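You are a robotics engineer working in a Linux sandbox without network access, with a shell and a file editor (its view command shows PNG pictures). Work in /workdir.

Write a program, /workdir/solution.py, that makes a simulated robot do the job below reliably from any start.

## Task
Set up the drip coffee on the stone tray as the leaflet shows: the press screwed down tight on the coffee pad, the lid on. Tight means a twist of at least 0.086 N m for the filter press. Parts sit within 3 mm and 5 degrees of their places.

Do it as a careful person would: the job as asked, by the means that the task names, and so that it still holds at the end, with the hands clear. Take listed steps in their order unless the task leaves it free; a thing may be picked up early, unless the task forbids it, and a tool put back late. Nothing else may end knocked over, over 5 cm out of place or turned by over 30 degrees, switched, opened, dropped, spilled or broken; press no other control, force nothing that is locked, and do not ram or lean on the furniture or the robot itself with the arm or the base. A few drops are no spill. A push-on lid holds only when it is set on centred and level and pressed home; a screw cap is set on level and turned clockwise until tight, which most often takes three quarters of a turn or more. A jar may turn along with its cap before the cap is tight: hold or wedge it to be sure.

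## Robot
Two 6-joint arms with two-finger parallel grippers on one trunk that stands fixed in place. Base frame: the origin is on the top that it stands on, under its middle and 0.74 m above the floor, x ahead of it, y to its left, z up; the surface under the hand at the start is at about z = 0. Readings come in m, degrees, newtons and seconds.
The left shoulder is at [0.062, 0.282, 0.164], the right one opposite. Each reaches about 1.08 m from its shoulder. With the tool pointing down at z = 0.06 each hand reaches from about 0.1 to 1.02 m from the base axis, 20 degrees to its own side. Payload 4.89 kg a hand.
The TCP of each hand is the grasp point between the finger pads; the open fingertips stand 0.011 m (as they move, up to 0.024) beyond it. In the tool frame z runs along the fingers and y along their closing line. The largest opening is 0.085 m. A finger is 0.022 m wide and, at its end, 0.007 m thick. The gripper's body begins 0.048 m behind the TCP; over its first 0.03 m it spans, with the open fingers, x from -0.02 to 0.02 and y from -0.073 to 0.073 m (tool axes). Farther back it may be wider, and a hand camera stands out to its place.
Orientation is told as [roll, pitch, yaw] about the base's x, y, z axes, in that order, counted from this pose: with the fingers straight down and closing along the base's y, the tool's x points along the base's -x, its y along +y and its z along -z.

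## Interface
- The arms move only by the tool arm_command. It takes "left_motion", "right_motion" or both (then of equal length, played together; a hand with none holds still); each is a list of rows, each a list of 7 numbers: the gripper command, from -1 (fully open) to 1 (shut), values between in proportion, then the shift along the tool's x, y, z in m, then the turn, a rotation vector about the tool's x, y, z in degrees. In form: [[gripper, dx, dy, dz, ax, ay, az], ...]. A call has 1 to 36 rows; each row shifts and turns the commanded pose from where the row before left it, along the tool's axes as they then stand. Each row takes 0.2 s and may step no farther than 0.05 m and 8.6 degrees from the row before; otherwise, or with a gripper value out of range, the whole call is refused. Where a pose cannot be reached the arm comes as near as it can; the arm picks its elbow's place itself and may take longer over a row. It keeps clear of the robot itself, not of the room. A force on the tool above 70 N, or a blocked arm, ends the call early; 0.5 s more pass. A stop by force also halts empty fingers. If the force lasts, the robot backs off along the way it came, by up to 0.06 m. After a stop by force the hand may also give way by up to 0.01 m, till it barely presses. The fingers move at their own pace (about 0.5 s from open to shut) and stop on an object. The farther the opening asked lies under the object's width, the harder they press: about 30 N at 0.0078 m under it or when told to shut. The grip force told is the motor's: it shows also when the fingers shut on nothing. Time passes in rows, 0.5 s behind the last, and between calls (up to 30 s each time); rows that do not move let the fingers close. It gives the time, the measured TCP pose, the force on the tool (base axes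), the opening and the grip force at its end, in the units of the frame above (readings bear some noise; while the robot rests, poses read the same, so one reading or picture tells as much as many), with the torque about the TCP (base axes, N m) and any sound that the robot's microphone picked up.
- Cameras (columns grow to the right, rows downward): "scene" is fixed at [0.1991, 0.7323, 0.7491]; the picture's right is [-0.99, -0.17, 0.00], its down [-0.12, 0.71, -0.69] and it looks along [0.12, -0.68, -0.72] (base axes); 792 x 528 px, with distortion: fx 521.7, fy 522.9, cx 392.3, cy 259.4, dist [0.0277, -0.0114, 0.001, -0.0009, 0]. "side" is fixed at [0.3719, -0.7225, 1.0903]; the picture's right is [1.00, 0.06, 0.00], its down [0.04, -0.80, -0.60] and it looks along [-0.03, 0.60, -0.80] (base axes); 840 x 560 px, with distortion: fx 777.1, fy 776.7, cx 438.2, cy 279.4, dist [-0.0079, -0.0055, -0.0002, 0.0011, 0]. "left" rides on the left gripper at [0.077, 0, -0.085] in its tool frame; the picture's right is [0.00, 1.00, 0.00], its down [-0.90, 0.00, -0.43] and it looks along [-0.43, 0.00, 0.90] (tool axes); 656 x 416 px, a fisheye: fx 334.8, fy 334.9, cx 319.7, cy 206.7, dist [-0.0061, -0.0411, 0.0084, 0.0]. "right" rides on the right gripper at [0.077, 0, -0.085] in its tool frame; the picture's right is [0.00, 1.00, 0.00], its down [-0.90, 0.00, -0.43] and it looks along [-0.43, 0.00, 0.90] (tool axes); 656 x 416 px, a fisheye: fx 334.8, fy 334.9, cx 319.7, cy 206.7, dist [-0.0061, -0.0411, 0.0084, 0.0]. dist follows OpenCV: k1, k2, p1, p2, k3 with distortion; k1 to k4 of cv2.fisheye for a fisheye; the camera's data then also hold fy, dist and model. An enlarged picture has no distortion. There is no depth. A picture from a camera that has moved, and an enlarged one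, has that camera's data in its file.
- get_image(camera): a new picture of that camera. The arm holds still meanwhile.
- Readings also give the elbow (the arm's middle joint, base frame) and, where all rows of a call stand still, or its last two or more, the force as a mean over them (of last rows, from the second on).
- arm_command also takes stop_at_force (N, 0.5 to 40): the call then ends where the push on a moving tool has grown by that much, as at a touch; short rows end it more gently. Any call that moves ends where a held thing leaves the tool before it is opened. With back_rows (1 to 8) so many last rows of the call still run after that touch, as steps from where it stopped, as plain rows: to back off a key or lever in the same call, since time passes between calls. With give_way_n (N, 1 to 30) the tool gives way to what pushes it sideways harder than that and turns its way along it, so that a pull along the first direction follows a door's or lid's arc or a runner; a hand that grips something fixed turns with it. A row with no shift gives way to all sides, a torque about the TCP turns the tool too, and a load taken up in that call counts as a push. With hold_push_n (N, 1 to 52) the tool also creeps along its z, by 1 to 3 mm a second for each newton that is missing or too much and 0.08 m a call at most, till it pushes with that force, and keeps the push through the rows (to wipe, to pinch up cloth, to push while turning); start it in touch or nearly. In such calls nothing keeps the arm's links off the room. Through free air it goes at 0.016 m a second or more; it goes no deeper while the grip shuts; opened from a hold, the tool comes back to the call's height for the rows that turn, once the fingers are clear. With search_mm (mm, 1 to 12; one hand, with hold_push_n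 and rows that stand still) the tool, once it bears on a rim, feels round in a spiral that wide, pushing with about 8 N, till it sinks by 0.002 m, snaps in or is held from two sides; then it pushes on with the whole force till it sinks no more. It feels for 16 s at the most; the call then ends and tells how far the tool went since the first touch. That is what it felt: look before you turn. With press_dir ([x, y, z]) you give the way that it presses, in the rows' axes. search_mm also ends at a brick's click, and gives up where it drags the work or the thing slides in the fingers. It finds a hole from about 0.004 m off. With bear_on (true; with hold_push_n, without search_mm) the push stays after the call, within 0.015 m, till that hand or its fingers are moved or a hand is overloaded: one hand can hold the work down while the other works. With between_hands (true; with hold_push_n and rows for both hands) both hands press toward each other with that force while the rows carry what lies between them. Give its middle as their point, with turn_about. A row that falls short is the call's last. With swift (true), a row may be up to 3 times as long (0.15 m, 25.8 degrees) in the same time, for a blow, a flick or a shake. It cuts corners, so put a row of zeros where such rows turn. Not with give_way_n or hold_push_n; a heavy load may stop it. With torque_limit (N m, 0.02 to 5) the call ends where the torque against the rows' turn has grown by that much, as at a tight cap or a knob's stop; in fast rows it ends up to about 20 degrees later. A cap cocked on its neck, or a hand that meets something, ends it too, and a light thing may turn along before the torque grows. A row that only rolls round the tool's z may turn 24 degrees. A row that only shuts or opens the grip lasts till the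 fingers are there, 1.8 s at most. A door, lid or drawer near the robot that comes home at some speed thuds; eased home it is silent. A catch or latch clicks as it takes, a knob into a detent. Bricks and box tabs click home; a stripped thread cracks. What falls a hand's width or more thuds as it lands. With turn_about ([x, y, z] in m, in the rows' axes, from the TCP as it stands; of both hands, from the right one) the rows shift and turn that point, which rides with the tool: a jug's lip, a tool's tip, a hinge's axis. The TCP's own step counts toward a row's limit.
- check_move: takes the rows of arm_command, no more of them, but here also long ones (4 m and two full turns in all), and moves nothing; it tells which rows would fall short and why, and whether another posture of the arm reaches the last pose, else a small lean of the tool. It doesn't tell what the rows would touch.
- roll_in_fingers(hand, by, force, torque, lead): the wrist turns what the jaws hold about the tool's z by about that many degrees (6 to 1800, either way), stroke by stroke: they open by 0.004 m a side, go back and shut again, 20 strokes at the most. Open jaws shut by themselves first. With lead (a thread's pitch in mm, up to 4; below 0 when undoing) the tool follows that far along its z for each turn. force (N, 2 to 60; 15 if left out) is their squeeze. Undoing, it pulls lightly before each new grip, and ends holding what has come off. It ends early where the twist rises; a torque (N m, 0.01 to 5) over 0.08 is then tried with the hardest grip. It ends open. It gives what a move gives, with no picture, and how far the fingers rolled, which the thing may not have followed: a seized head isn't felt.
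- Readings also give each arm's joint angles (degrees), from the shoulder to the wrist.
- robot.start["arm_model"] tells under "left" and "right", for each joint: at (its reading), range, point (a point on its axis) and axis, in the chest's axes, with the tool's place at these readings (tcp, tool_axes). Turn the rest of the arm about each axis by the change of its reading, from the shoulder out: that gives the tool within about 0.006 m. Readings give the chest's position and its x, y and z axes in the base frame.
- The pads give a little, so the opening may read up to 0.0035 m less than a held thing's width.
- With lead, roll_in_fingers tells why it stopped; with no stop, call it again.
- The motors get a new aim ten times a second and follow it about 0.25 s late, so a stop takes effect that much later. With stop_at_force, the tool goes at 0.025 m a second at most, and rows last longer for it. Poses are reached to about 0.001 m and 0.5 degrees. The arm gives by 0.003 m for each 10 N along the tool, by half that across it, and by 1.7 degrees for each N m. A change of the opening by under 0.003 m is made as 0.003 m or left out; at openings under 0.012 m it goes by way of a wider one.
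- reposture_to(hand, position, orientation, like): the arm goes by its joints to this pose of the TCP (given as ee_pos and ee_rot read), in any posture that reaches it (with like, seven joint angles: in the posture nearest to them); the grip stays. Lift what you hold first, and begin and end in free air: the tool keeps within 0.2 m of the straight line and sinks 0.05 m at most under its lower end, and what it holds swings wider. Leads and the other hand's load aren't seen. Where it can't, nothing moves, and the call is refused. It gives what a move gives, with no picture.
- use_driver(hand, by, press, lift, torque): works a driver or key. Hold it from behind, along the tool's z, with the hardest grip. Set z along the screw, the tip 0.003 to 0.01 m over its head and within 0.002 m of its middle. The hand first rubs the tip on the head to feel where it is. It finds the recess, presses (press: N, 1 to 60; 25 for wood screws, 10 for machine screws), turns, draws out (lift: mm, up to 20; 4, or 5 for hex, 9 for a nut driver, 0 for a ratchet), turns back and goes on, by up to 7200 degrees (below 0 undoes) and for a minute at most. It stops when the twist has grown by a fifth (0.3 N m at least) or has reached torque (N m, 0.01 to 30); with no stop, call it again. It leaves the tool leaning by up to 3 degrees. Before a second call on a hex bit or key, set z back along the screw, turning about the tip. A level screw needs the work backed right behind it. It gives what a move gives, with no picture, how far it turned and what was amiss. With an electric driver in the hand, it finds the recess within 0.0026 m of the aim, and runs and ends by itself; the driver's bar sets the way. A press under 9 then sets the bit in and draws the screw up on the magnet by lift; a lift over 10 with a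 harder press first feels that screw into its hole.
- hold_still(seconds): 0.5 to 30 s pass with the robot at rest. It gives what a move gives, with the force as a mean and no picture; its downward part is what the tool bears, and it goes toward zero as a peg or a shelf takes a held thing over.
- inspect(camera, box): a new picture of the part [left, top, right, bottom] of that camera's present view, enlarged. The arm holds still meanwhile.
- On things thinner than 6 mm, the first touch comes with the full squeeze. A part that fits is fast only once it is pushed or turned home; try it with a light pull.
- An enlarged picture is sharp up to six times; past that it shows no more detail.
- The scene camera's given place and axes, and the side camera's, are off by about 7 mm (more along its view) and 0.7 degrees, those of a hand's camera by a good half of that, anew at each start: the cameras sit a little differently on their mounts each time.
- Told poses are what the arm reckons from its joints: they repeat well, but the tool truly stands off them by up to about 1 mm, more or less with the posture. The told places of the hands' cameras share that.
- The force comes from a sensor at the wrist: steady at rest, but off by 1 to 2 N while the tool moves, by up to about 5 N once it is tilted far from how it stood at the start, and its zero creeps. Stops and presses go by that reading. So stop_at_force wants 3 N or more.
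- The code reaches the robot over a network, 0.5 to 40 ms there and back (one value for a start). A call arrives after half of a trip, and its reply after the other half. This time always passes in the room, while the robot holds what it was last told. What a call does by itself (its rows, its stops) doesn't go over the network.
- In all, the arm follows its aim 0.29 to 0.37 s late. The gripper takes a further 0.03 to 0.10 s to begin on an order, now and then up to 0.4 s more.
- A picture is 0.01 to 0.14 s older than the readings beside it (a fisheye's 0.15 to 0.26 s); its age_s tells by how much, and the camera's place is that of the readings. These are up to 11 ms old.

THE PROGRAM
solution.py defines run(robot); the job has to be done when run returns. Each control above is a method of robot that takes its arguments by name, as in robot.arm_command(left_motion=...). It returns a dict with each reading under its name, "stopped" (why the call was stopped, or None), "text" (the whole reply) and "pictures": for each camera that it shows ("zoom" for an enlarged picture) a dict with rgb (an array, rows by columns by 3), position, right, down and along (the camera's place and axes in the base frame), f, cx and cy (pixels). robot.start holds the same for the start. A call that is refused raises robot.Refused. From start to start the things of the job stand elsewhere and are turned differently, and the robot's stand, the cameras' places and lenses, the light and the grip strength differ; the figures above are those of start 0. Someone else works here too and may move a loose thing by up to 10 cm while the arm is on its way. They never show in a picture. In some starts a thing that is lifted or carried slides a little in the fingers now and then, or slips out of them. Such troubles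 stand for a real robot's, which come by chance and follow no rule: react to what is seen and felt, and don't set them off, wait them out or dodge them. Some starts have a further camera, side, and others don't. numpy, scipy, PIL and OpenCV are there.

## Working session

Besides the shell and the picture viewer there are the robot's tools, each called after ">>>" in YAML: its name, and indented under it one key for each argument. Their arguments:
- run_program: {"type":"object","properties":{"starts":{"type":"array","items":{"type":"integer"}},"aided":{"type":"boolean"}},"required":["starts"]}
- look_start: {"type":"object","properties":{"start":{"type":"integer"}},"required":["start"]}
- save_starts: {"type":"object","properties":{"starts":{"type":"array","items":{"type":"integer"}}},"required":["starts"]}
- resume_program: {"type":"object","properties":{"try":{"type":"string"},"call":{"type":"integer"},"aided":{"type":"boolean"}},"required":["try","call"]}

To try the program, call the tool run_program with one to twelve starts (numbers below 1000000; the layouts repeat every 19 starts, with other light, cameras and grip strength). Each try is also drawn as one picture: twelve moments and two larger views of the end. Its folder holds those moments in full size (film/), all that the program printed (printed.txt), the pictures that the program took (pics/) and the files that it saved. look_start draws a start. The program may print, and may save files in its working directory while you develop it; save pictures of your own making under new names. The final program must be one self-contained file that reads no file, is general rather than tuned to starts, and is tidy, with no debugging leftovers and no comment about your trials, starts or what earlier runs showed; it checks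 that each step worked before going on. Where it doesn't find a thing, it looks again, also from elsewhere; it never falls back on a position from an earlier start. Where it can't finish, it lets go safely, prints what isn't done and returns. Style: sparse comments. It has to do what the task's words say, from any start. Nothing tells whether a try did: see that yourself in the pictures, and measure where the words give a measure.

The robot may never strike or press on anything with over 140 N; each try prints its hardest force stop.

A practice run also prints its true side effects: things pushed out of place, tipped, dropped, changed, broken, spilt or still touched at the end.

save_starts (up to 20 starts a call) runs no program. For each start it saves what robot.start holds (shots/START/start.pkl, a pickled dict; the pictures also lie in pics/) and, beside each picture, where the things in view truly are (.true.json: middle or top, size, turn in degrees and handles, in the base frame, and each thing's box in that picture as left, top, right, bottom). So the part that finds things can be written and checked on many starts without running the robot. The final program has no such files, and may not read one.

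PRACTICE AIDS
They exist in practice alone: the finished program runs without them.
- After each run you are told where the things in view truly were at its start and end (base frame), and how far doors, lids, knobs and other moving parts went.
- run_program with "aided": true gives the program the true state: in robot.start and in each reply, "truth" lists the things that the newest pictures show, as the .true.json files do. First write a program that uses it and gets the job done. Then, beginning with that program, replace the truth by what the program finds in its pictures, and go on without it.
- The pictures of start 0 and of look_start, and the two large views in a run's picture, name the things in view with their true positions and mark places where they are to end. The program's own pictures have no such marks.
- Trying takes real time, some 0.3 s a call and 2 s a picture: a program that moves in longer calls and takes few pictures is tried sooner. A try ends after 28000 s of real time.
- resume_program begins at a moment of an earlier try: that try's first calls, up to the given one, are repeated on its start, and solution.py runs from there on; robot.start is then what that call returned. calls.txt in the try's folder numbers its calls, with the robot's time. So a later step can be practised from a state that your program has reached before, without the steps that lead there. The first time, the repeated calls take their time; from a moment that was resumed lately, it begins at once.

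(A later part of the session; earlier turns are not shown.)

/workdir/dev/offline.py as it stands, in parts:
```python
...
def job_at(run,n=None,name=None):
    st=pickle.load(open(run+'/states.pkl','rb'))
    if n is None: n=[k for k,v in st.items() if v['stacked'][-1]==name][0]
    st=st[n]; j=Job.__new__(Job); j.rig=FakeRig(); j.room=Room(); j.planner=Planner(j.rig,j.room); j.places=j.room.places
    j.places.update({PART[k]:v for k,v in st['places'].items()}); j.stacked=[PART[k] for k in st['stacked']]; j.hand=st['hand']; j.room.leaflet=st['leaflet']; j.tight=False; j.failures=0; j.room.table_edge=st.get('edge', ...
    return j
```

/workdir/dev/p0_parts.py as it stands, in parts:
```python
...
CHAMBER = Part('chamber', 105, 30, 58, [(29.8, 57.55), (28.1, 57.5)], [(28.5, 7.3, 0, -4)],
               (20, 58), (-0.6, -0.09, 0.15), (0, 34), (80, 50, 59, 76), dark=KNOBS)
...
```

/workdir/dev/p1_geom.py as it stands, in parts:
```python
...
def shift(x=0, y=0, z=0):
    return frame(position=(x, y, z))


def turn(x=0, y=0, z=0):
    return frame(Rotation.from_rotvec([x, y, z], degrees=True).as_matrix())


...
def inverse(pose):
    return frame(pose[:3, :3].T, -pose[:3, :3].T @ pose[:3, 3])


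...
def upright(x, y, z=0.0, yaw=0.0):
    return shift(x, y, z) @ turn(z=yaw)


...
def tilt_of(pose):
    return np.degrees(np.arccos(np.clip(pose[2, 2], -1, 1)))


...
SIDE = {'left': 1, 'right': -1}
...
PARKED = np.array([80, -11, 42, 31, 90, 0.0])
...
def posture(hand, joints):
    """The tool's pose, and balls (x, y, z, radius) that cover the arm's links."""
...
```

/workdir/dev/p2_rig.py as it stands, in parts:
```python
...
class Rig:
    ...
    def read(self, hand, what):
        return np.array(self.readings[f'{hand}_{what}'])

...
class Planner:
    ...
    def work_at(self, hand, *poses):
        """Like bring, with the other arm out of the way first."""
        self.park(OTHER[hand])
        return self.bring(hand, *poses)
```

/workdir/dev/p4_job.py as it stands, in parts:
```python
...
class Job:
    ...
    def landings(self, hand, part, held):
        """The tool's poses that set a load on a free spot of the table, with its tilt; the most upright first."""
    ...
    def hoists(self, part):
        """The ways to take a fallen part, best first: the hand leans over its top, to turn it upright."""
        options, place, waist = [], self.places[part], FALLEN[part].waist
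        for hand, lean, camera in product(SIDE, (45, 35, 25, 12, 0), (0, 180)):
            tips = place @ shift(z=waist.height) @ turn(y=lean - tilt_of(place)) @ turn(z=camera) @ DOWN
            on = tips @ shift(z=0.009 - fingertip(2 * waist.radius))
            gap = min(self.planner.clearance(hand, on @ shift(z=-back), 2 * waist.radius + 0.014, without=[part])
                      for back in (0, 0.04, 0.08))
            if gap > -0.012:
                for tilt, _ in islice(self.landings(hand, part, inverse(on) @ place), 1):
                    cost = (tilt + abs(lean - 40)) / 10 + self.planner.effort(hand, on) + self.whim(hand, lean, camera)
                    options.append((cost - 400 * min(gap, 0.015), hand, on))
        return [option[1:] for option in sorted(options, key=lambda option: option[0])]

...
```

View /workdir/runs/041_start367/film.png

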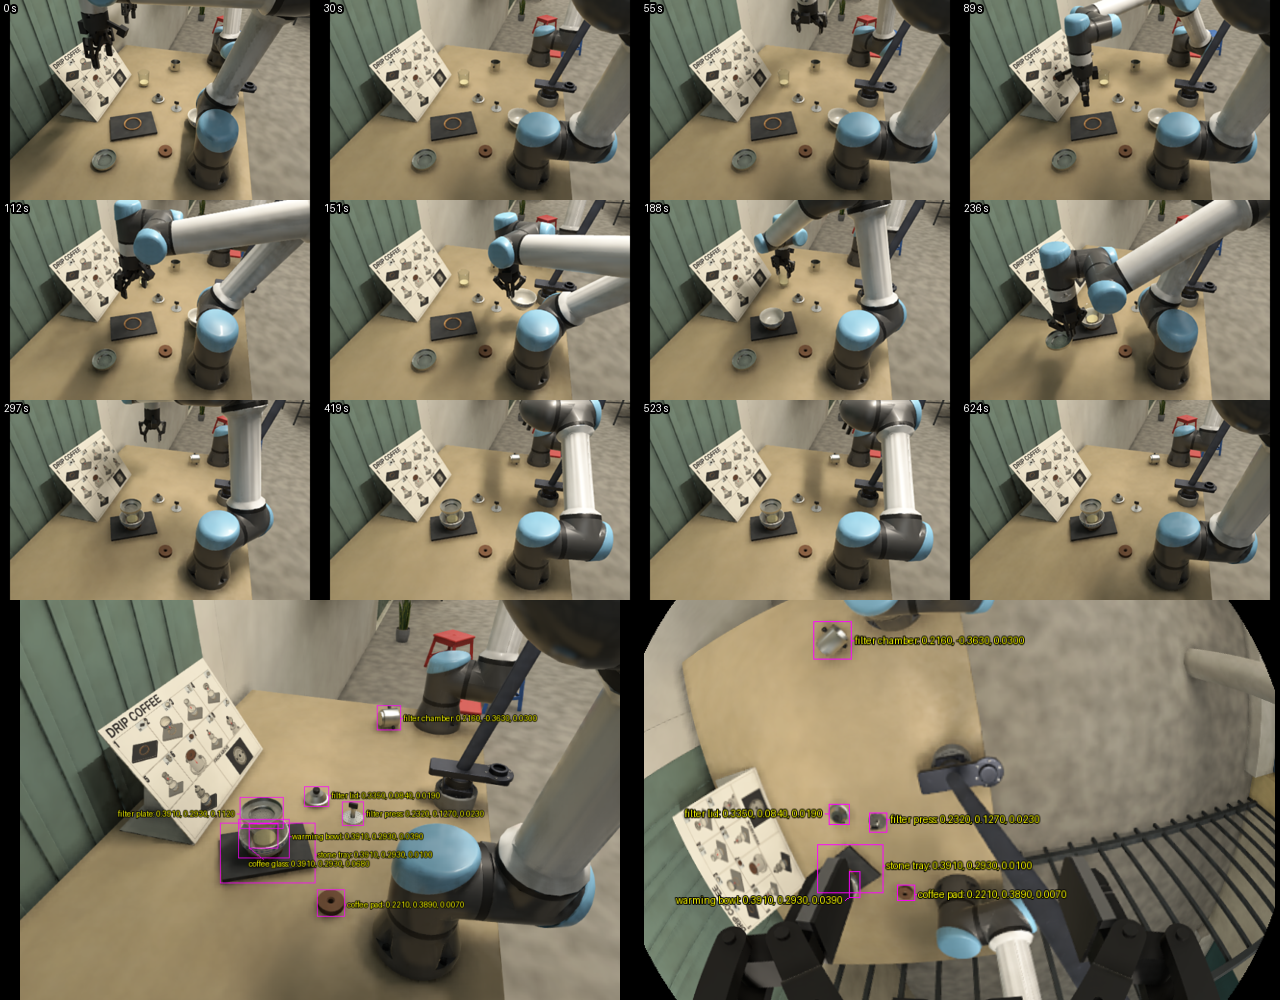

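```bash
cd /workdir && sed -n 1,285p solution.py
```

```text
"""Sets up the drip coffee: bowl, glass, plate, chamber, pad, press (screwed tight), lid."""
from collections import Counter
from contextlib import suppress
from dataclasses import dataclass
from functools import cached_property
from itertools import chain, count, islice, product
from random import Random

import cv2
import numpy as np
from scipy.optimize import least_squares
from scipy.ndimage import map_coordinates
from scipy.spatial import KDTree
from scipy.spatial.transform import Rotation

MM = 0.001


# ---------------------------------------------------------------- frames

def frame(rotation=None, position=(0, 0, 0)):
    out = np.eye(4)
    if rotation is not None:
        out[:3, :3] = rotation
    out[:3, 3] = position
    return out


def shift(x=0, y=0, z=0):
    return frame(position=(x, y, z))


def turn(x=0, y=0, z=0):
    return frame(Rotation.from_rotvec([x, y, z], degrees=True).as_matrix())


def unit(vectors):
    return vectors / (np.linalg.norm(vectors, axis=-1, keepdims=True) + 1e-15)


def apply(pose, points):
    return np.asarray(points) @ pose[:3, :3].T + pose[:3, 3]


def inverse(pose):
    return frame(pose[:3, :3].T, -pose[:3, :3].T @ pose[:3, 3])


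def step_between(a, b):
    """Shift and rotation vector (degrees) from pose a to pose b, in a's axes."""
    d = inverse(a) @ b
    return np.r_[d[:3, 3], Rotation.from_matrix(d[:3, :3]).as_rotvec(degrees=True)]


def stepped(pose, step):
    return pose @ shift(*step[:3]) @ turn(*step[3:])


def blend(a, b, t):
    return stepped(a, step_between(a, b) * t)


def upright(x, y, z=0.0, yaw=0.0):
    return shift(x, y, z) @ turn(z=yaw)


def raised(pose, height):
    return shift(z=max(0, height - pose[2, 3])) @ pose


def yaw_of(pose):
    return np.degrees(np.arctan2(pose[1, 0], pose[0, 0]))


def tilt_of(pose):
    return np.degrees(np.arccos(np.clip(pose[2, 2], -1, 1)))


def apart(a, b):
    return float(np.hypot(*(a[:2, 3] - b[:2, 3])))


def wrap(angle, period=360):
    return (angle + period / 2) % period - period / 2


# ---------------------------------------------------------------- the robot's build

SIDE = {'left': 1, 'right': -1}
OTHER = {'left': 'right', 'right': 'left'}
DOWN = frame(np.diag([-1.0, 1.0, -1.0]))
SHOULDER = np.array([0.06, 0.42, 0.164])
UPPER_ARM, FOREARM, ASIDE, WRIST, TOOL = 0.425, 0.392, 0.1335, 0.1, 0.242
JOINT_LOW = np.array([-120, -85, 12, -60, 10, -170.0])
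JOINT_HIGH = np.array([150, 105, 160, 265, 165, 170.0])
PARKED = np.array([80, -11, 42, 31, 90, 0.0])
DRAWN_IN = np.array([[0, -15, 85, 70, 90, 0.0], [40, -25, 85, 60, 90, 0.0]])
OPEN = 0.085
CAMERA_AT = np.array([0.077, 0, -0.085])
CAMERA_SLANT = 25.5
BASES = np.array([[0.06, y, z, 0.078] for y in (0.42, -0.42) for z in (0.05, 0.164)])
MAST = np.array([[0, 0, 0.02, 0.048], *([x, 0, 0.097, 0.027] for x in np.arange(-0.115, 0.05, 0.02)),
                 *([-0.244 * z, 0, 0.11 + z, 0.027] for z in np.arange(0, 0.9, 0.03)), [-0.19, 0, 1.02, 0.1]])


def fingertip(opening):
    """How far the fingertips stand beyond the TCP."""
    return float(np.interp(opening, [0, 0.02, 0.04, 0.055, 0.07, 0.085],
                           [0.024, 0.0243, 0.0225, 0.0201, 0.0163, 0.011]))


def joints_for(hand, pose):
    """Joint angles of the elbow-up posture, or None. The right arm mirrors the left."""
    mirror = np.array([1, SIDE[hand], 1.0])
    x, z = pose[:3, 0] * mirror, pose[:3, 2] * mirror
    wrist = pose[:3, 3] * mirror - TOOL * z - SHOULDER
    radius = np.hypot(wrist[0], wrist[1])
    if radius <= ASIDE:
        return None
    heading = np.arctan2(wrist[1], wrist[0]) + np.arcsin(ASIDE / radius)
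    ahead = np.array([np.cos(heading), np.sin(heading), 0])
    inward = np.array([ahead[1], -ahead[0], 0])
    axis = np.cross(inward, z)
    axis /= np.linalg.norm(axis) + 1e-12
    end = wrist - WRIST * axis
    out, up = end @ ahead, end[2]
    bend = (out ** 2 + up ** 2 - UPPER_ARM ** 2 - FOREARM ** 2) / (2 * UPPER_ARM * FOREARM)
    if abs(bend) >= 1:
        return None
    elbow = np.arccos(bend)
    lean = np.arctan2(out, up) - np.arctan2(FOREARM * np.sin(elbow), UPPER_ARM + FOREARM * bend)
    return np.degrees([-heading, lean, elbow, lean + elbow + np.arctan2(axis[2], axis @ ahead),
                       np.arccos(np.clip(z @ inward, -1, 1)),
                       np.arctan2(np.cross(axis, x) @ z, -axis @ x)])


def leeway(joints):
    """How far the nearest joint is from its limit."""
    return -90 if joints is None else np.minimum(joints - JOINT_LOW, JOINT_HIGH - joints).min()


def posture(hand, joints):
    """The tool's pose, and balls (x, y, z, radius) that cover the arm's links."""
    mirror = np.array([1, SIDE[hand], 1.0])
    base, lean, elbow, pitch, swing, roll = np.radians(joints)
    ahead = np.array([np.cos(base), -np.sin(base), 0])
    inward, up = np.array([ahead[1], -ahead[0], 0]), np.array([0, 0, 1.0])
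    upper = UPPER_ARM * (np.sin(lean) * ahead + np.cos(lean) * up)
    fore = FOREARM * (np.sin(lean + elbow) * ahead + np.cos(lean + elbow) * up)
    axis = np.cos(pitch - lean - elbow) * ahead + np.sin(pitch - lean - elbow) * up
    z = np.cos(swing) * inward + np.sin(swing) * np.cross(axis, inward)
    x = -np.cos(roll) * axis + np.sin(roll) * np.cross(z, axis)
    end = SHOULDER + upper + fore
    wrist = end + ASIDE * inward + WRIST * axis
    balls = [[*(SHOULDER + 0.138 * inward + t * upper), 0.06 if 0 < t < 1 else 0.072] for t in np.linspace(0, 1, 7)]
    balls += [[*(SHOULDER + upper + t * fore), 0.066 - 0.016 * t] for t in np.linspace(0, 1, 7)]
    balls += [[*(end + t * inward), 0.048] for t in (-0.02, 0.07)]
    balls += [[*(wrist + t * axis), 0.048] for t in (-0.12, -0.06, 0)]
    balls += [[*(wrist - 0.02 * z), 0.048]]
    x, z = x * mirror, z * mirror
    pose = frame(np.stack([x, np.cross(z, x), z], 1), wrist * mirror + TOOL * z)
    return pose, np.array(balls) * [*mirror, 1]


def hand_balls(opening):
    """Balls that cover the hand, in the tool's frame. The first eight are the fingers."""
    tip, half = fingertip(opening), opening / 2
    balls = [[x, s * (half + 0.007), tip - back, 0.009]
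             for s in (1, -1) for x in (0.005, -0.005) for back in (0.007, 0.022)]
    for s in (1, -1):
        balls += [[0, s * (0.018 + 0.9 * half), tip - 0.047, 0.02], [0, s * 0.055, -0.072, 0.023]]
    balls += [[0, 0, -0.08, 0.033], [0, 0, -0.125, 0.042], [0, 0, -0.18, 0.042],
              [0.082, 0, -0.101, 0.023], [0.05, 0, -0.115, 0.012], [-0.043, 0, -0.103, 0.026]]
    return np.array(balls)


def looking_at(point, yaw, pitch, distance, slant=CAMERA_SLANT):
    """A tool pose whose camera sees the point from that distance, slant degrees off the tool's axis."""
    sight = turn(y=-slant)[:3, 2]
    return shift(*point) @ turn(z=yaw) @ DOWN @ turn(y=pitch) @ shift(*-(CAMERA_AT + distance * sight))


def moved_balls(pose, balls):
    return np.c_[apply(pose, balls[:, :3]), balls[:, 3]]


def arm_balls(hand, pose, opening):
    return np.r_[moved_balls(pose, hand_balls(opening)), posture(hand, joints_for(hand, pose))[1]]


def ball_gap(a, b):
    return float((np.linalg.norm(a[:, None, :3] - b[:, :3], axis=2) - a[:, 3:] - b[:, 3]).min())


# ---------------------------------------------------------------- the parts, in millimetres

class Circle:
    """A round edge. It may be known to be brighter inside (1) or outside (-1), or to show only on the near side."""

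    def __init__(self, radius, height, bright=0, near=90):
        self.radius, self.height, self.bright = radius * MM, height * MM, bright
        self.rise = np.sin(np.radians(near))


@dataclass(eq=False)
class Part:
    name: str
    seat: float  # height of its foot in the finished stack
    radius: float
    height: float
    rims: list  # the round edges that show from afar
    details: list  # those that show only from close by
    patch: tuple  # radius and height at which its colour is read
    tint: tuple  # brightness, redness and blueness there, against the table's
    pinch: tuple = (0, 0)  # the fingertips' distance from the axis, and their height
    jaws: tuple = (0, 0, 0, 0)  # opening: coming, asked for, holding, letting go
    roll: float = 0
    dark: tuple = ()  # corners of the black pieces that show how it is turned

    def __post_init__(self):
        for field in ('seat', 'radius', 'height', 'patch', 'pinch', 'jaws', 'dark'):
            setattr(self, field, np.multiply(getattr(self, field), MM))
        self.rims = [Circle(*circle) for circle in self.rims]
        self.circles = self.rims + [Circle(*circle) for circle in self.details]


KNOBS = [[(end * x, radius * np.cos(angle), 39.8 + radius * np.sin(angle))
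          for x, radius in ((29.7, 4.15), (37, 5.8), (40.1, 4.8)) for angle in np.arange(0, 6.2, np.pi / 6)]
         for end in (1, -1)]
WING = [list(product((10.8, -10.8), (3.2, -3.2), (33, 44.2)))]
HOLE_RINGS, HOLE_COUNT, DISC_TOP = np.array([10, 14.48, 18.98, 22.98]) * MM, 82, 2.95 * MM

TRAY = Part('tray', 0, 38, 20, [(37.8, 20), (33, 20)], [], (50, 14), (-0.7, -0.09, 0.21))
BOWL = Part('bowl', 14, 52, 50, [(51.85, 49.8, 1)], [(50, 51, -1), (50.4, 35.6, 0, -9)],
            (30, 50), (0.16, -0.08, 0.16), (46.8, 34), (25, 0, 4, 20), roll=9)
GLASS = Part('glass', 25, 32, 85, [(31.45, 83.6), (28.4, 83.55), (24.3, 21.65, 1)], [(25.9, 0.8, -1, -6)],
             (12, 22), (0.25, -0.05, 0), (0, 59.5), (82, 53, 62, 80))
PLATE = Part('plate', 103, 43, 18, [(42.9, 17.75), (41.3, 17.75), (26.35, 8.8), (24.9, 7.25)], [(42.9, 8.9, 0, -4)],
             (33, 9), (0.1, -0.1, 0.22), (41, 11), (20, 0, 4, 9))
CHAMBER = Part('chamber', 105, 30, 58, [(29.8, 57.55), (28.1, 57.5)], [(28.5, 7.3, 0, -4)],
               (20, 58), (-0.6, -0.09, 0.15), (0, 34), (80, 50, 59, 76), dark=KNOBS)
PAD = Part('pad', 115, 25.5, 14, [(25.35, 13.5), (7.9, 14.1), (5.4, 11.6)], [(25.35, 0.9, 0, -4)],
           (17, 14), (-0.52, 0.22, -0.08), (0, 7.2), (72, 47, 50.7, 62))
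PRESS = Part('press', 132, 25.5, 45, [(25.15, 2.85)], [],
             (2, 40), (-0.9, -0.06, 0.13), (0, 33.5), (30, 0, 6.8, 20), dark=WING)
LID = Part('lid', 157, 31, 37, [(30.8, 8.2), (26.3, 9.5), (17.4, 22.5), (8.9, 35.2)], [],
           (3, 35), (-0.7, -0.09, 0.2), (0, 26), (40, 0, 17.5, 34))
STACK = [TRAY, BOWL, GLASS, PLATE, CHAMBER, PAD, PRESS, LID]
TRAY_SIZE = np.array([0.19, 0.136, 0.014])
LEAFLET_SIZE = np.array([0.193, 0.42, 0.265])
LEAFLET_SLOPE = turn(y=-60)[:3, 0]


class Shape:
    """How a part may rest (tilts and lifts), the round edges and the wall that show, and where it is taken then."""

    def __init__(self, rests, circles, wall=None, waist=(0, 0)):
        self.rests = [upright(0, 0, lift * MM, yaw) @ turn(y=tilt) for tilt, lift in rests
                      for yaw in range(0, 360 if tilt else 1, 10 if tilt > 60 else 20)]
        self.circles, self.waist = circles, Circle(*waist)
        self.wall = wall and np.linspace(*wall, 20) * MM
        self.enough = 0.38 if wall else 0.55  # the share of its contour that has to be seen


FROM_ASIDE = {
    GLASS: ([Circle(31.3, 83.6), Circle(24.3, 21.8), Circle(23.5, 9), Circle(26.1, 0.8)], [(26.2, 3), (31.3, 81)]),
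    PAD: ([Circle(25.35, 13.4), Circle(25.35, 0.7)], [(25.5, 2), (25.5, 12)]),
    PRESS: ([Circle(25.3, 2.6), Circle(25.3, 0.1)], [(5, 12), (5, 32)])}
FALLEN = {
    GLASS: Shape([(86, 26), (72, 26), (100, 32)], *FROM_ASIDE[GLASS], (29.5, 52)),
    PAD: Shape([(90, 25), (74, 24)], *FROM_ASIDE[PAD], (25.35, 7)),
    PRESS: Shape([(113, 23.5), (92, 25), (75, 24), (132, 30)], *FROM_ASIDE[PRESS], (25.3, 1.5)),
    CHAMBER: Shape([(89, 28.5), (72, 28), (106, 36)], [*CHAMBER.rims, Circle(28.7, 7.6), Circle(23.8, 0.3)],
                   [(28.8, 10), (29.7, 55)], (30, 59)),
    LID: Shape([(128, 29), (106, 30), (150, 32)], [Circle(30.8, 6.4), Circle(30.8, 8.2), Circle(26.1, 0.8),
                                                   Circle(25, 0.3)], [(26.3, 9.5), (17.4, 22.5)], (31, 7))}


def shapes_of(part):
    """The part fallen, standing and leaning on something."""
    leans = [(tilt, 0.6 * part.radius / MM * np.sin(np.radians(tilt))) for tilt in (15, 30, 45, 60)]
    leaning = Shape(leans, *FROM_ASIDE.get(part, [part.rims]))
    return filter(None, [FALLEN.get(part), Shape([(0, 0)], part.rims), leaning])
```

```bash
cd /workdir && sed -n 650,1025p solution.py
```

```text
# ---------------------------------------------------------------- parts in any position

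TWIST = 0.02  # the weight of an edge's direction against its place


def spots_for(views, circles, rests):
    """Likely poses, best first: each rest is a pose that may be shifted over the table. Each edge votes."""
    cell = 3 * MM
    bins = np.arange(-0.15, 0.75, cell), np.arange(-0.7, 0.8, cell)
    peaks = []
    for rest in rests:
        spots = []
        for view in views:
            eye = view.camera[:3, 3]
            rays, normals = np.array([view.rays, view.across])[:, ::2] @ view.camera[:3, :3].T
            spokes = unit(normals - np.outer(normals @ rest[:3, 2], rest[:3, 2]))
            for circle, way in product(circles, (1, -1)):
                rim = apply(rest, [0, 0, circle.height]) + way * circle.radius * spokes
                spots.append(eye + rays * (rim[:, 2:] - eye[2]) / np.minimum(rays[:, 2:], -0.05) - rim)
        votes = np.histogram2d(*np.concatenate(spots).T[:2], bins)[0]
        votes = cv2.GaussianBlur(votes, (0, 0), 0.8) - cv2.GaussianBlur(votes, (0, 0), 2.5)
        for i, j in np.argwhere((votes == cv2.dilate(votes, np.ones((7, 7)))) & (votes > 0.15 * votes.max())):
            peaks.append((votes[i, j], bins[0][i] + cell / 2, bins[1][j] + cell / 2, rest))
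    return (shift(x, y) @ rest for _, x, y, rest in sorted(peaks, key=lambda peak: -peak[0]))


def contour(shape, eye):
    """Points and tangents of the circles, and of the wall's outline as seen from the eye."""
    points, wall = [ring(circle.radius, circle.height, 36) for circle in shape.circles], shape.wall
    tangents = [np.cross([0, 0, 1], each) for each in points]
    for side in (1, -1) * (wall is not None):
        angle = np.arctan2(eye[1], eye[0]) + side * np.arccos(min(1, wall[0, 0] / np.hypot(*eye[:2])))
        points.append(wall[:, [0, 0, 1]] * [np.cos(angle), np.sin(angle), 1])
        tangents.append(np.gradient(points[-1], axis=0))
    return np.concatenate(points), np.concatenate(tangents)


def laid_on(views, shape, pose):
    """The share of the contour that lies on edges in the views, at the best pose near the given one; and that pose."""
    for reach in (0.016, 0.012, 0.009, 0.007, 0.005, 0.004, 0.004):
        rows, shares = [], []
        for view in views:
            into = inverse(view.camera) @ pose
            points, tangents = contour(shape, inverse(into)[:3, 3])
            at = apply(into, points)
            across = unit(np.cross(at, tangents @ into[:3, :3].T))
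            gaps, edges = view.tree.query(np.c_[unit(at), TWIST * across], distance_upper_bound=reach)
            met = gaps < reach
            normals = view.across[edges[met] % len(view.rays)]
            errors, normals = (at[met] * normals).sum(1), normals @ into[:3, :3]
            rows.append(np.c_[normals, np.radians(np.cross(points[met], normals)), errors] / MM)
            # Edges that all run one way count for little: any straight line would do for a circle seen edge-on.
            shares.append(min(met.mean(), 5 * np.linalg.eigvalsh(normals.T @ normals)[1] / len(met)))
        *slope, error = np.concatenate(rows).T
        weighted = slope / (1 + (error / (150 * reach)) ** 2)
        stiffness = np.diag([1e6] * 3 + [0.3] * 3)
        pose = stepped(pose, -np.linalg.solve(weighted @ np.transpose(slope) + stiffness, weighted @ error))
    heading = np.degrees(np.arctan2(pose[1, 2], pose[0, 2]))
    return np.mean(sorted(shares)[-3:]), upright(*pose[:3, 3], heading) @ turn(y=tilt_of(pose))


def likely_poses(views, shape, levels, is_free, trials):
    """Shares and poses, best first, of the shape resting on one of the levels."""
    rests = [shift(z=level) @ rest for level in levels for rest in shape.rests]
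    fits = [(0, spot) for spot in islice(filter(is_free, spots_for(views, shape.circles, rests)), trials)]
    for best in (trials, 5, 3, 2):
        fits[:best] = sorted((laid_on(views, shape, pose) for _, pose in fits[:best]), key=lambda fit: -fit[0])
    return fits


# ---------------------------------------------------------------- moving

class Trouble(Exception):
    """A step went wrong in a way that another attempt may mend."""


class Lost(Trouble):
    """A part is nowhere to be seen."""


def line(a, b):
    return lambda t: blend(a, b, t)


def swing(hand, a, b):
    """The way from a to b on which all joints turn evenly, or None."""
    start, end = joints_for(hand, a), joints_for(hand, b)
    if start is None or end is None:
        return None
    return lambda t: posture(hand, start + (end - start) * t)[0]


def strides(leg, stride, twist):
    probe = [leg(t) for t in np.linspace(0, 1, 13)]
    steps = np.array([step_between(a, b) for a, b in zip(probe, probe[1:])])
    return 12 * max(np.linalg.norm(steps[:, :3], axis=1).max() / stride,
                    np.linalg.norm(steps[:, 3:], axis=1).max() / twist)


def spaced(leg, stride, twist, easing=1):
    """Poses along a leg, no more than stride and twist apart, with shorter steps at its ends."""
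    length = strides(leg, stride, twist)
    for rows in count(1):
        index = np.arange(1, rows + 1)
        pace = np.minimum(1, np.minimum(index, index[::-1]) / easing)
        if pace.sum() >= length:
            return [leg(t) for t in np.cumsum(pace) / pace.sum()]


class Rig:
    """The robot's controls, in terms of tool poses."""

    def __init__(self, robot):
        self.robot = robot
        self.readings = robot.start
        self.offset = {hand: np.eye(4) for hand in SIDE}
        self.mount = {hand: np.eye(4) for hand in SIDE}
        self.lens = {hand: robot.start['pictures'][hand] for hand in SIDE}
        self.seat = {hand: inverse(self.pose(hand)) @ camera_frame(self.lens[hand]) for hand in SIDE}
        self.aim = {hand: self.pose(hand) for hand in SIDE}
        self.jaws = {hand: OPEN for hand in SIDE}

    def read(self, hand, what):
        return np.array(self.readings[f'{hand}_{what}'])

    def pose(self, hand):
        rotation = Rotation.from_euler('xyz', self.read(hand, 'ee_rot'), degrees=True)
        return self.offset[hand] @ frame(rotation.as_matrix(), self.read(hand, 'ee_pos')) @ DOWN

    def opening(self, hand):
        return float(self.read(hand, 'gripper_width'))

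    def is_empty(self, hand):
        return self.opening(hand) < 1.5 * MM or self.read(hand, 'grip_force') < 4

    def rest(self, seconds=0.5):
        self.readings = self.robot.hold_still(seconds=seconds)

    def rows(self, hand, poses):
        grip = float(np.clip(1 - 2 * self.jaws[hand] / OPEN, -1, 1))
        poses = [self.aim[hand], *poses]
        return [[grip, *step_between(a, b).round(7).tolist()] for a, b in zip(poses, poses[1:])]

    def send(self, hand, poses, in_touch=False, **options):
        """Plays the poses; returns why the robot stopped early, or None."""
        for i in range(0, len(poses), 36):
            part = poses[i:i + 36]
            try:
                self.readings = self.robot.arm_command(**{f'{hand}_motion': self.rows(hand, part)}, **options)
            except self.robot.Refused as refusal:
                raise Trouble(f'the {hand} arm refused: {refusal}') from None
            stop, reached = self.readings['stopped'], self.pose(hand)
            if not stop and strides(line(reached, part[-1]), 0.008, 5) > 1:
                stop = 'it fell short'
            if stop:
                # A stop makes both arms' measured poses their commanded ones.
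                self.aim = {each: self.pose(each) for each in SIDE}
                if 'left the tool' in stop:
                    raise Trouble(f'the part slipped out of the {hand} hand')
                return stop
            self.aim[hand] = part[-1] if in_touch else blend(part[-1], reached, 0.4)
        return None

    def travel(self, hand, legs, pace=1.0):
        for leg in legs:
            if strides(leg, 0.0003, 0.15) > 1:
                stop = self.send(hand, spaced(leg, 0.04 * pace, 7.2, easing=3))
                if stop:
                    raise Trouble(f'the {hand} arm stopped: {stop}')

    def go(self, hand, pose, pace=0.5):
        self.travel(hand, [line(self.aim[hand], pose)], pace)

    def feel(self, hand, pose, force=4, creep=0.0):
        """Moves straight to the pose, creeping over the last stretch, until it touches something; tells whether."""
        start = self.aim[hand]
        near = blend(pose, start, min(1, creep / (np.linalg.norm((pose - start)[:3, 3]) + 1e-9)))
        poses = spaced(line(start, near), 0.005, 3) + (spaced(line(near, pose), 1.2 * MM, 1) if creep else [])
        return self.send(hand, poses, bool(creep), stop_at_force=force) is not None

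    def roll(self, hand, angle, stride, **options):
        """Turns the tool about its own axis; returns how far it got and whether it was stopped."""
        start = self.aim[hand]
        angles = np.linspace(0, angle, 1 + int(np.ceil(abs(angle) / stride)))[1:]
        if self.send(hand, [start @ turn(z=each) for each in angles], True, **options):
            return wrap(yaw_of(inverse(start) @ self.aim[hand]) - angle / 2) + angle / 2, True
        return angle, False

    def grip(self, hand, opening):
        if abs(opening - self.jaws[hand]) > 0.001:
            self.jaws[hand] = opening
            self.send(hand, [self.aim[hand]], in_touch=True)
        return self.opening(hand)

    def allows(self, hand, legs):
        """Asks the robot whether the arm can follow the legs without meeting the robot itself."""
        poses = [pose for leg in legs for pose in spaced(leg, 0.12, 25)]
        try:
            reply = self.robot.check_move(**{f'{hand}_motion': self.rows(hand, poses[:36])})
        except self.robot.Refused:
            return False
        return 'fall short' not in reply['text']

    def balls(self, hand):
        joints = np.delete(self.read(hand, 'joint angles'), 2)
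        return np.r_[moved_balls(self.pose(hand), hand_balls(self.opening(hand))), posture(hand, joints)[1]]

    def picture(self, hand, points=None):
        """The hand camera's view: all of it, or enlarged round the given points."""
        self.rest()
        tool = self.pose(hand)
        if points is None:
            shot = self.robot.get_image(camera=hand)['pictures'][hand]
        else:
            lens = self.lens[hand]
            spots = to_pixels(lens, apply(inverse(tool @ self.mount[hand] @ self.seat[hand]), points))
            size = lens['rgb'].shape[1::-1]
            low = np.clip(spots.min(0), 0, np.subtract(size, 60))
            high = np.clip(spots.max(0), low + 60, size)
            shot = self.robot.inspect(camera=hand, box=[int(v) for v in (*low, *high)])['pictures']['zoom']
        seat = inverse(tool) @ self.offset[hand] @ camera_frame(shot)
        return View(shot, tool, self.mount[hand], seat)


# ---------------------------------------------------------------- keeping clear

CRUISE = 0.1  # on its way the hand and its load stay above all that stands on the table
FENCE_GAP, FENCE_TOP = 0.025, 0.41  # a fence runs along the table's left edge


def block_distance(points, pose, length, width, height, radius=0.0):
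    """Distance to a block with rounded corners."""
    x, y, z = apply(inverse(pose), points).T
    beside = np.hypot(np.maximum(np.abs(x) - length / 2, 0), np.maximum(np.abs(y) - width / 2, 0)) - radius
    return np.hypot(np.maximum(beside, 0), np.maximum(np.abs(z - height / 2) - height / 2, 0))


class Room:
    """Where things are, as last seen."""

    def __init__(self):
        self.table_edge = SHOULDER[1] + 0.09
        self.leaflet = None
        self.places = {}

    def gap(self, balls, without=()):
        points = balls[:, :3]
        gaps = [np.hypot(*np.maximum([self.table_edge + FENCE_GAP - points[:, 1], points[:, 2] - FENCE_TOP], 0))]
        if self.leaflet is None:
            gaps.append(np.maximum(0.42 + 0.5 * points[:, 2] - points[:, 0], points[:, 2] - LEAFLET_SIZE[2]))
        else:
            before = np.cross(LEAFLET_SLOPE, apply(inverse(self.leaflet), points)) @ [0, -1, 0]
            block = block_distance(points, self.leaflet @ shift(x=LEAFLET_SIZE[0] / 2), *LEAFLET_SIZE)
            gaps.append(np.maximum(block, before) - 0.008)
            gaps.append(self.leaflet[0, 3] + LEAFLET_SIZE[0] + 0.02 - points[:, 0])
        for part, pose in self.places.items():
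            if part not in without:
                gaps.append(block_distance(points, pose, 0, 0, part.height, part.radius))
                if part is TRAY:
                    gaps.append(block_distance(points, pose, *TRAY_SIZE))
                if part is CHAMBER:
                    gaps.append(block_distance(points, pose, 0.068, 0, 0.045, 0.007))
        return float((np.min(gaps, 0) - balls[:, 3]).min())

    def could_stand(self, spot):
        """Whether a part can be at this spot at all."""
        point = np.array([[*spot[:2, 3], 0.02, 0.01]])
        return spot[0, 3] > -0.15 and ball_gap(point, np.r_[BASES, MAST]) > 0 and self.gap(point, STACK) > 0


class Planner:
    """Finds and follows clear ways for the arms."""

    def __init__(self, rig, room):
        self.rig, self.room = rig, room
        self.load = {hand: None for hand in SIDE}
        self.parked = {hand: arm_balls(hand, posture(hand, PARKED)[0], OPEN) for hand in SIDE}

    def clearance(self, hand, pose, opening, load=None, without=(), floor=0.0, other_arm=None):
        """The least gap between the arm, with its load, and all else. A joint near its limit counts as one."""
        joints = joints_for(hand, pose)
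        if joints is None:
            return -1.0
        links, tool = posture(hand, joints)[1], hand_balls(opening)
        if load:
            tool = np.r_[tool, np.c_[apply(load[1], outline(load[0])), np.zeros(32)]]
        outer = np.r_[links[14:], moved_balls(pose, tool)]
        if (outer[:, 2] - outer[:, 3]).min() < floor:
            return -1.0
        if other_arm is None:
            other_arm = self.parked[OTHER[hand]]
        balls = np.r_[links[:14], outer]
        return min(self.room.gap(balls, without), ball_gap(balls, MAST), ball_gap(balls, other_arm) - 0.005,
                   ball_gap(outer, np.r_[BASES, links[:7]]) - 0.005, 0.003 * leeway(joints))

    def ways(self, hand, goal):
        """Candidate ways to the goal, the plainest first, each as legs with their least height."""
        start = self.rig.aim[hand]
        if strides(line(start, goal), 0.1, 40) < 1:
            yield [(line(start, goal), 0)]
        for via in [[], *([posture(hand, joints)[0]] for joints in DRAWN_IN)]:
            for height in (0, 0.15, 0.18, 0.21, 0.25, 0.3, 0.36, 0.44):
                stops = [raised(start, height), *via, raised(goal, height)]
                swings = [(swing(hand, a, b), CRUISE) for a, b in zip(stops, stops[1:])]
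                if all(leg for leg, _ in swings):
                    yield [(line(start, stops[0]), 0), *swings, (line(stops[-1], goal), 0)]

    def bring(self, hand, goal, *onward):
        """Takes the hand to the goal if there is a clear way and it can go on from there; tells whether."""
        rig, load = self.rig, self.load[hand]
        opening, other_arm = rig.opening(hand), rig.balls(OTHER[hand])

        def gap(pose, floor=0.0):
            return self.clearance(hand, pose, opening, load, (), floor, other_arm)

        ends = [(pose[:3, 3], gap(pose) - 0.002) for pose in (rig.aim[hand], goal)]
        if ends[1][1] < -0.002:
            return False
        ends[0] = (ends[0][0], max(ends[0][1], -0.03))

        def is_clear(pose, floor, margin):
            needed = min(margin, *(least + 0.1 * np.linalg.norm(pose[:3, 3] - end) for end, least in ends))
            return gap(pose, floor) >= needed

        clear_ways = (way for margin in (0.02, 0.008) for way in self.ways(hand, goal)
                      if all(is_clear(pose, floor, margin) for leg, floor in way for pose in spaced(leg, 0.025, 10)))
        for way in islice(clear_ways, 3):
            legs = [leg for leg, _ in way]
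            if rig.allows(hand, legs + [line(a, b) for a, b in zip((goal, *onward), onward)]):
                rig.travel(hand, legs, 0.6 if load else 1.0)
                return True
        return False

    def rise(self, hand, height):
        """Lifts the hand straight toward the height, as far as the arm follows with ease."""
        start = self.rig.aim[hand]
        for pose in spaced(line(raised(start, height), start), 0.01, 5):
            if leeway(joints_for(hand, pose)) > 3:
                self.rig.feel(hand, pose, 15)
                return

    def draw_back(self, hand):
        goal = posture(hand, PARKED)[0]
        return strides(line(self.rig.aim[hand], goal), 0.02, 5) < 1 or self.bring(hand, goal)

    def edge_away(self, hand):
        """Moves the hand a little, to a pose that is higher, more upright and has more room."""
        def merit(pose):
            return 3 * min(self.clearance(hand, pose, OPEN), 0.05) + min(pose[2, 3], 0.3) - 0.1 * pose[2, 2]

        steps = np.random.default_rng(0).uniform(-1, 1, (200, 6)) * np.repeat([0.055, 22], 3)
        poses = sorted((stepped(self.rig.aim[hand], step) for step in steps), key=merit, reverse=True)
        return any(self.bring(hand, pose) for pose in poses[:20])

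    def park(self, hand):
        """Takes the arm out of the way; if it is boxed in, the other one goes first."""
        for _ in range(8):
            if self.draw_back(hand) or self.draw_back(OTHER[hand]) and self.draw_back(hand):
                return
            if not self.edge_away(hand):
                break
        raise Trouble(f'the {hand} arm has no clear way back')

    def effort(self, hand, pose):
        """A cost for going to this pose, which also counts an awkward posture."""
        joints, now = joints_for(hand, pose), joints_for(hand, self.rig.aim[hand])
        change = 0 if now is None else np.linalg.norm(joints - now)
        awkward = [45 - joints[2], joints[2] - 150, abs(joints[4] - 90) - 60, (abs(joints[5]) - 140) / 2]
        return change / 100 + np.maximum(awkward, 0).sum() / 10

    def work_at(self, hand, *poses):
        """Like bring, with the other arm out of the way first."""
        self.park(OTHER[hand])
        return self.bring(hand, *poses)
```

```bash
cd /workdir && cat dev/offline.py dev/build.sh dev/mkresume.py | cut -c1-200; ls dev; ls runs/041_start367/pics | tail -8; grep -c . runs/041_start367/calls.txt; sed -n 175,260p runs/041_start367/calls.txt | awk '{printf "%s:%s ", $1, substr($4,1,5)}'
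```

```text
# offline Job without a robot
exec(open('/workdir/dev/data.py').read()); exec(open('/workdir/dev/p2_rig.py').read()); exec(open('/workdir/dev/p4_job.py').read())
class FakeRig:
    def __init__(s):
        s.aim={h:posture(h,PARKED)[0] for h in SIDE}; s.jaws={h:OPEN for h in SIDE}; s.legs=[]
    def opening(s,h): return s.jaws[h]
    def pose(s,h): return s.aim[h]
    def balls(s,h): return arm_balls(h,s.aim[h],s.jaws[h])
    def allows(s,h,legs): return True
    def travel(s,h,legs,pace=1): s.aim[h]=legs[-1](1); s.legs.append((h,legs))
def job_at(run,n=None,name=None):
    st=pickle.load(open(run+'/states.pkl','rb'))
    if n is None: n=[k for k,v in st.items() if v['stacked'][-1]==name][0]
    st=st[n]; j=Job.__new__(Job); j.rig=FakeRig(); j.room=Room(); j.planner=Planner(j.rig,j.room); j.places=j.room.places
    j.places.update({PART[k]:v for k,v in st['places'].items()}); j.stacked=[PART[k] for k in st['stacked']]; j.hand=st['hand']; j.room.leaflet=st['leaflet']; j.tight=False; j.failures=0; j.room.table
    return j
#!/bin/sh
# build.sh [dev]
cd /workdir/dev
python3 - "$@" <<'P'
import sys
parts=[open(f).read().strip('\n') for f in ('p1_geom.py','p0_parts.py','p3_vision.py','p2_rig.py','p4_job.py')]
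s='\n\n\n'.join(parts)+'\n'
for extra in sys.argv[1:]: s+=open(extra+'.py').read()
open('../solution.py','w').write(s); compile(s,'s','exec'); print(len(s.split('\n')),'lines')
P
# mkresume.py run call : writes dev/resume.py with the job's state at that call
import sys,glob,pickle,base64
st=pickle.load(open(glob.glob(f'/workdir/runs/{sys.argv[1]}*')[0]+'/states.pkl','rb'))
if len(sys.argv)<3: print({n:(len(s['stacked']),s['tight']) for n,s in st.items()}); sys.exit()
open('/workdir/dev/resume.py','w').write('''
import base64 as _b64
_ST=_pk.loads(_b64.b64decode(%r))
def _rinit(s,robot):
    s.robot=robot; s.readings=robot.start
    s.offset,s.mount,s.seat,s.jaws,s.lens=(_ST[k] for k in('offset','mount','seat','jaws','lens')); s.aim={h:s.pose(h) for h in SIDE}
Rig.__init__=_rinit
def _bear(s):
    P={p.name:p for p in STACK}; s.places.update({P[n]:m for n,m in _ST['places'].items()}); s.stacked=[P[n] for n in _ST['stacked']]
    s.hand,s.room.leaflet,s.tight=_ST['hand'],_ST['leaflet'],_ST['tight']; s.room.table_edge=_ST.get('edge',0.7); s.oriented=True; s.rig.rest()
Job.get_bearings=_bear
'''%base64.b64encode(pickle.dumps(st[int(sys.argv[2])])))
aided_common.py
build.sh
collect_main.py
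data.py
debug.py
drops.py
evalpress.py
kin.py
lg.sh
lib0.py
mkresume.py
offline.py
p0_parts.py
p1_geom.py
p2_rig.py
p3_vision.py
p4_job.py
refit.py
show.py
sol_v1.py
sol_v2.py
sol_v3.py
spiral.py
stats.py
sub.py
t_assign.py
t_ch.py
t_collect.py
t_edge.py
t_err.py
t_exam.py
t_exam_show.py
t_ld.py
t_leaf.py
t_leaf2.py
t_lean.py
t_lean2.py
t_lean3.py
t_lean4.py
t_marks.py
t_opts.py
t_pad.py
t_room.py
t_survey.py
t_tint.py
tip.py
tipfix.py
tipshots.py
435_zoom.json
435_zoom.png
439_zoom.json
439_zoom.png
443_zoom.json
443_zoom.png
447_zoom.json
447_zoom.png
407
175:inspe 176:arm_c 177:arm_c 178:arm_c 179:arm_c 180:check 181:arm_c 182:hold_ 183:inspe 184:check 185:arm_c 186:hold_ 187:get_i 188:check 189:arm_c 190:arm_c 191:hold_ 192:inspe 193:check 194:arm_c 195:hold_ 196:inspe 197:check 198:arm_c 199:arm_c 200:hold_ 201:inspe 202:arm_c 203:arm_c 204:arm_c 205:arm_c 206:hold_ 207:inspe 208:check 209:arm_c 210:hold_ 211:arm_c 212:arm_c 213:arm_c 214:check 215:arm_c 216:hold_ 217:get_i 218:check 219:arm_c 220:hold_ 221:inspe 222:check 223:arm_c 224:hold_ 225:inspe 226:check 227:arm_c 228:hold_ 229:inspe 230:check 231:arm_c 232:hold_ 233:inspe 234:check 235:arm_c 236:hold_ 237:get_i 238:check 239:arm_c 240:hold_ 241:get_i 242:check 243:arm_c 244:hold_ 245:get_i 246:check 247:arm_c 248:hold_ 249:inspe 250:check 251:arm_c 252:hold_ 253:inspe 254:check 255:arm_c 256:hold_ 257:inspe 258:check 259:arm_c 260:hold_ 
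```

```bash
cd /workdir && cat > dev/t_hoist.py <<'E'
exec(open('/workdir/dev/offline.py').read())
import time
for heading in range(0,360,30):
    j=job_at('runs/039_start348',name='plate'); j.holders=[]
    j.places[CHAMBER]=upright(0.216,-0.363,0.0285,heading)@turn(y=89)@shift(z=-0.029)
    t=time.time(); opts=j.hoists(CHAMBER)
    ok=[]
    for hand,on in opts:
        j.rig.aim={h:posture(h,PARKED)[0] for h in SIDE}
        if j.planner.work_at(hand,on@shift(z=-0.08),on): ok.append((hand,round(180-tilt_of(on))))
    print(heading,len(opts),ok,round(time.time()-t,1))
E
python3 dev/t_hoist.py
```

```text
0 18 [('left', 35), ('right', 45), ('right', 35), ('left', 35), ('left', 25), ('left', 25), ('right', 25), ('left', 12), ('left', 12), ('left', 0), ('left', 0), ('right', 12), ('right', 12)] 4.5
30 18 [('right', 45), ('left', 35), ('left', 45), ('left', 35), ('right', 35), ('left', 45), ('left', 25), ('left', 25), ('right', 25), ('right', 35), ('right', 45), ('left', 12), ('right', 25), ('left', 12), ('left', 0), ('right', 12), ('right', 12), ('left', 0)] 2.8
60 18 [('right', 45), ('right', 35), ('left', 35), ('left', 45), ('left', 35), ('left', 45), ('right', 35), ('left', 25), ('right', 45), ('left', 25), ('right', 25), ('right', 25), ('left', 12), ('left', 12), ('left', 0), ('left', 0), ('right', 12), ('right', 12)] 2.0
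90 18 [('right', 45), ('left', 35), ('left', 45), ('right', 45), ('right', 35), ('left', 25), ('right', 35), ('left', 35), ('left', 45), ('left', 12), ('left', 25), ('left', 0), ('left', 12), ('left', 0), ('right', 25), ('right', 25), ('right', 12), ('right', 12)] 2.2
120 10 [('left', 45), ('left', 35), ('left', 25), ('left', 12), ('left', 0), ('left', 12)] 6.1
150 2 [('left', 0), ('left', 0)] 0.5
180 1 [('left', 0)] 0.2
210 0 [] 0.0
240 2 [('left', 0), ('left', 0)] 0.4
270 4 [('left', 0), ('left', 0)] 0.5
300 6 [('left', 0), ('right', 45), ('left', 12)] 0.6
330 7 [('right', 45), ('right', 35), ('left', 12), ('left', 12), ('left', 0), ('left', 0), ('right', 25)] 1.1
```

View /workdir/runs/041_start367/pics/447_zoom.png

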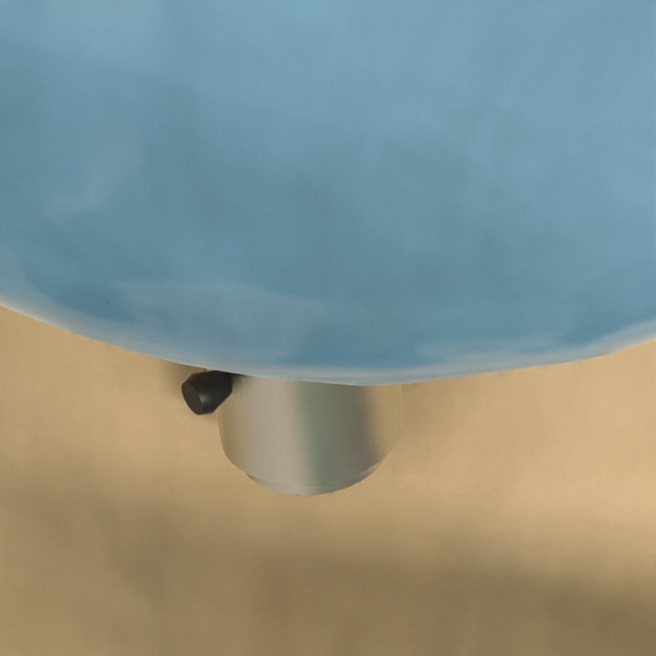

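```bash
cd /workdir && cat > dev/t_hoist.py <<'E'
exec(open('/workdir/dev/offline.py').read())
import time,sys
src=open('/workdir/dev/p4_job.py').read()
exec(src.replace('(45, 35, 25, 12, 0)','(45, 35, 25, 12, 0, -10, -20)'))
for heading in range(150,301,15):
    j=job_at('runs/039_start348',name='plate'); j.holders=[]
    j.places[CHAMBER]=P=upright(0.216,-0.363,0.0285,heading)@turn(y=89)@shift(z=-0.029)
    t=time.time(); opts=j.hoists(CHAMBER)
    ok=[]
    for hand,on in opts:
        j.rig.aim={h:posture(h,PARKED)[0] for h in SIDE}
        if j.planner.work_at(hand,on@shift(z=-0.08),on):
            lean=np.degrees(np.arcsin(-on[:3,2]@P[:3,2]))
            ok.append((hand[0],round(lean),next(j.landings(hand,CHAMBER,inverse(on)@P))[0]))
    print(heading,len(opts),ok,round(time.time()-t,1))
E
python3 dev/t_hoist.py
```

```text
150 6 [('l', -9, 16), ('l', -19, 24), ('l', -9, 32), ('l', 1, 8), ('l', -19, 40), ('l', 1, 16)] 1.4
165 6 [('l', -9, 32), ('l', 1, 16), ('l', -19, 24), ('l', -19, 40), ('l', -9, 16), ('l', 1, 8)] 1.4
180 5 [('l', -19, 40), ('l', -9, 32), ('l', 1, 16), ('l', -19, 24), ('r', -19, 40)] 1.2
195 5 [('l', -19, 40), ('l', -9, 32), ('r', -19, 40), ('l', -19, 24), ('r', -19, 24)] 1.1
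210 5 [('l', -19, 40), ('l', -9, 32), ('r', -19, 40), ('l', -19, 24), ('r', -19, 24)] 1.1
225 6 [('l', -9, 32), ('l', -19, 40), ('l', 1, 16), ('l', -19, 24), ('r', -19, 24), ('r', -19, 40)] 1.3
240 8 [('l', -9, 32), ('l', -19, 24), ('l', 1, 16), ('l', 1, 8), ('l', -19, 40), ('l', -9, 16), ('r', -19, 24), ('r', -19, 40)] 1.8
255 6 [('l', -9, 16), ('l', -19, 24), ('l', -9, 32), ('l', -19, 40), ('l', 1, 16), ('l', 1, 8)] 1.6
270 8 [('l', -9, 32), ('l', -9, 16), ('l', -19, 40), ('l', 1, 16), ('l', -19, 24), ('l', 1, 8)] 3.1
285 3 [('l', 1, 16), ('l', -9, 32), ('l', -19, 40)] 1.6
300 10 [('l', 1, 16), ('r', 46, 0), ('l', 13, 8), ('l', -9, 32), ('l', -19, 40)] 1.3
```

```bash
cd /workdir && sed -i 's/(45, 35, 25, 12, 0), (0, 180)/(45, 35, 25, 12, 0, -10, -20), (0, 180)/' dev/p4_job.py && grep -n -- '-10, -20' dev/p4_job.py && cat dev/drops.py dev/lg.sh && dev/build.sh debug
```

```text
419:        for hand, lean, camera in product(SIDE, (45, 35, 25, 12, 0, -10, -20), (0, 180)):

_D=dict(left={},rng=None,parts=STACK[1:])
_send2=Rig.send
def _dropsend(s,h,poses,*a,**k):
    job=_S.get('job'); load=job and job.planner.load[h]
    names=[f.name for f in _tb.extract_stack()]
    if load and load[0] in _D['parts'] and ('pick_up' in names or 'set_down' in names):
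        if _D['rng'] is None: _D['rng']=np.random.default_rng(int(job.places[TRAY][0,3]*1e7))
        part=load[0]; n=_D['left'].setdefault(part,int(_D['rng'].integers(4,66)))
        if n is not None and n>=0:
            if n<len(poses):
                P=poses[max(0,n-30):n+2]
                if n>30: _send2(s,h,poses[:n-30],*a,**k)
                rows=s.rows(h,P); g=float(np.clip(1-2*(s.opening(h)+0.012)/OPEN,-1,1))
                for r in rows[-2:]: r[0]=g
                s.readings=s.robot.arm_command(**{h+'_motion':rows}); s.aim[h]=P[-1]; s.rest(1); s.aim[h]=s.pose(h); _send2(s,h,[s.aim[h]])
                _D['left'][part]=-1; t=_S['truth'][_NAMES[part]]; at=(s.pose(h)@load[1])[:3,3]
                _log('DROP',part.name,'from',at,_true(part)); print('DROP',part.name,'h%.2f d%.2f'%(at[2],np.hypot(*(at-job.places[TRAY][:3,3])[:2])),'-> z%.3f t%s'%(t['centre'][2],t.get('tilt')))
                raise Trouble('')
            _D['left'][part]=n-len(poses)
    return _send2(s,h,poses,*a,**k)
Rig.send=_dropsend
#!/bin/sh
# lg.sh run [pattern-to-keep]
for d in /workdir/runs/$1*; do echo "## $(basename $d)"; grep -E "${2:-.}" $d/log.txt | sed 's/np.float64//g' | cut -c1-${W:-150}; done
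1790 lines
```

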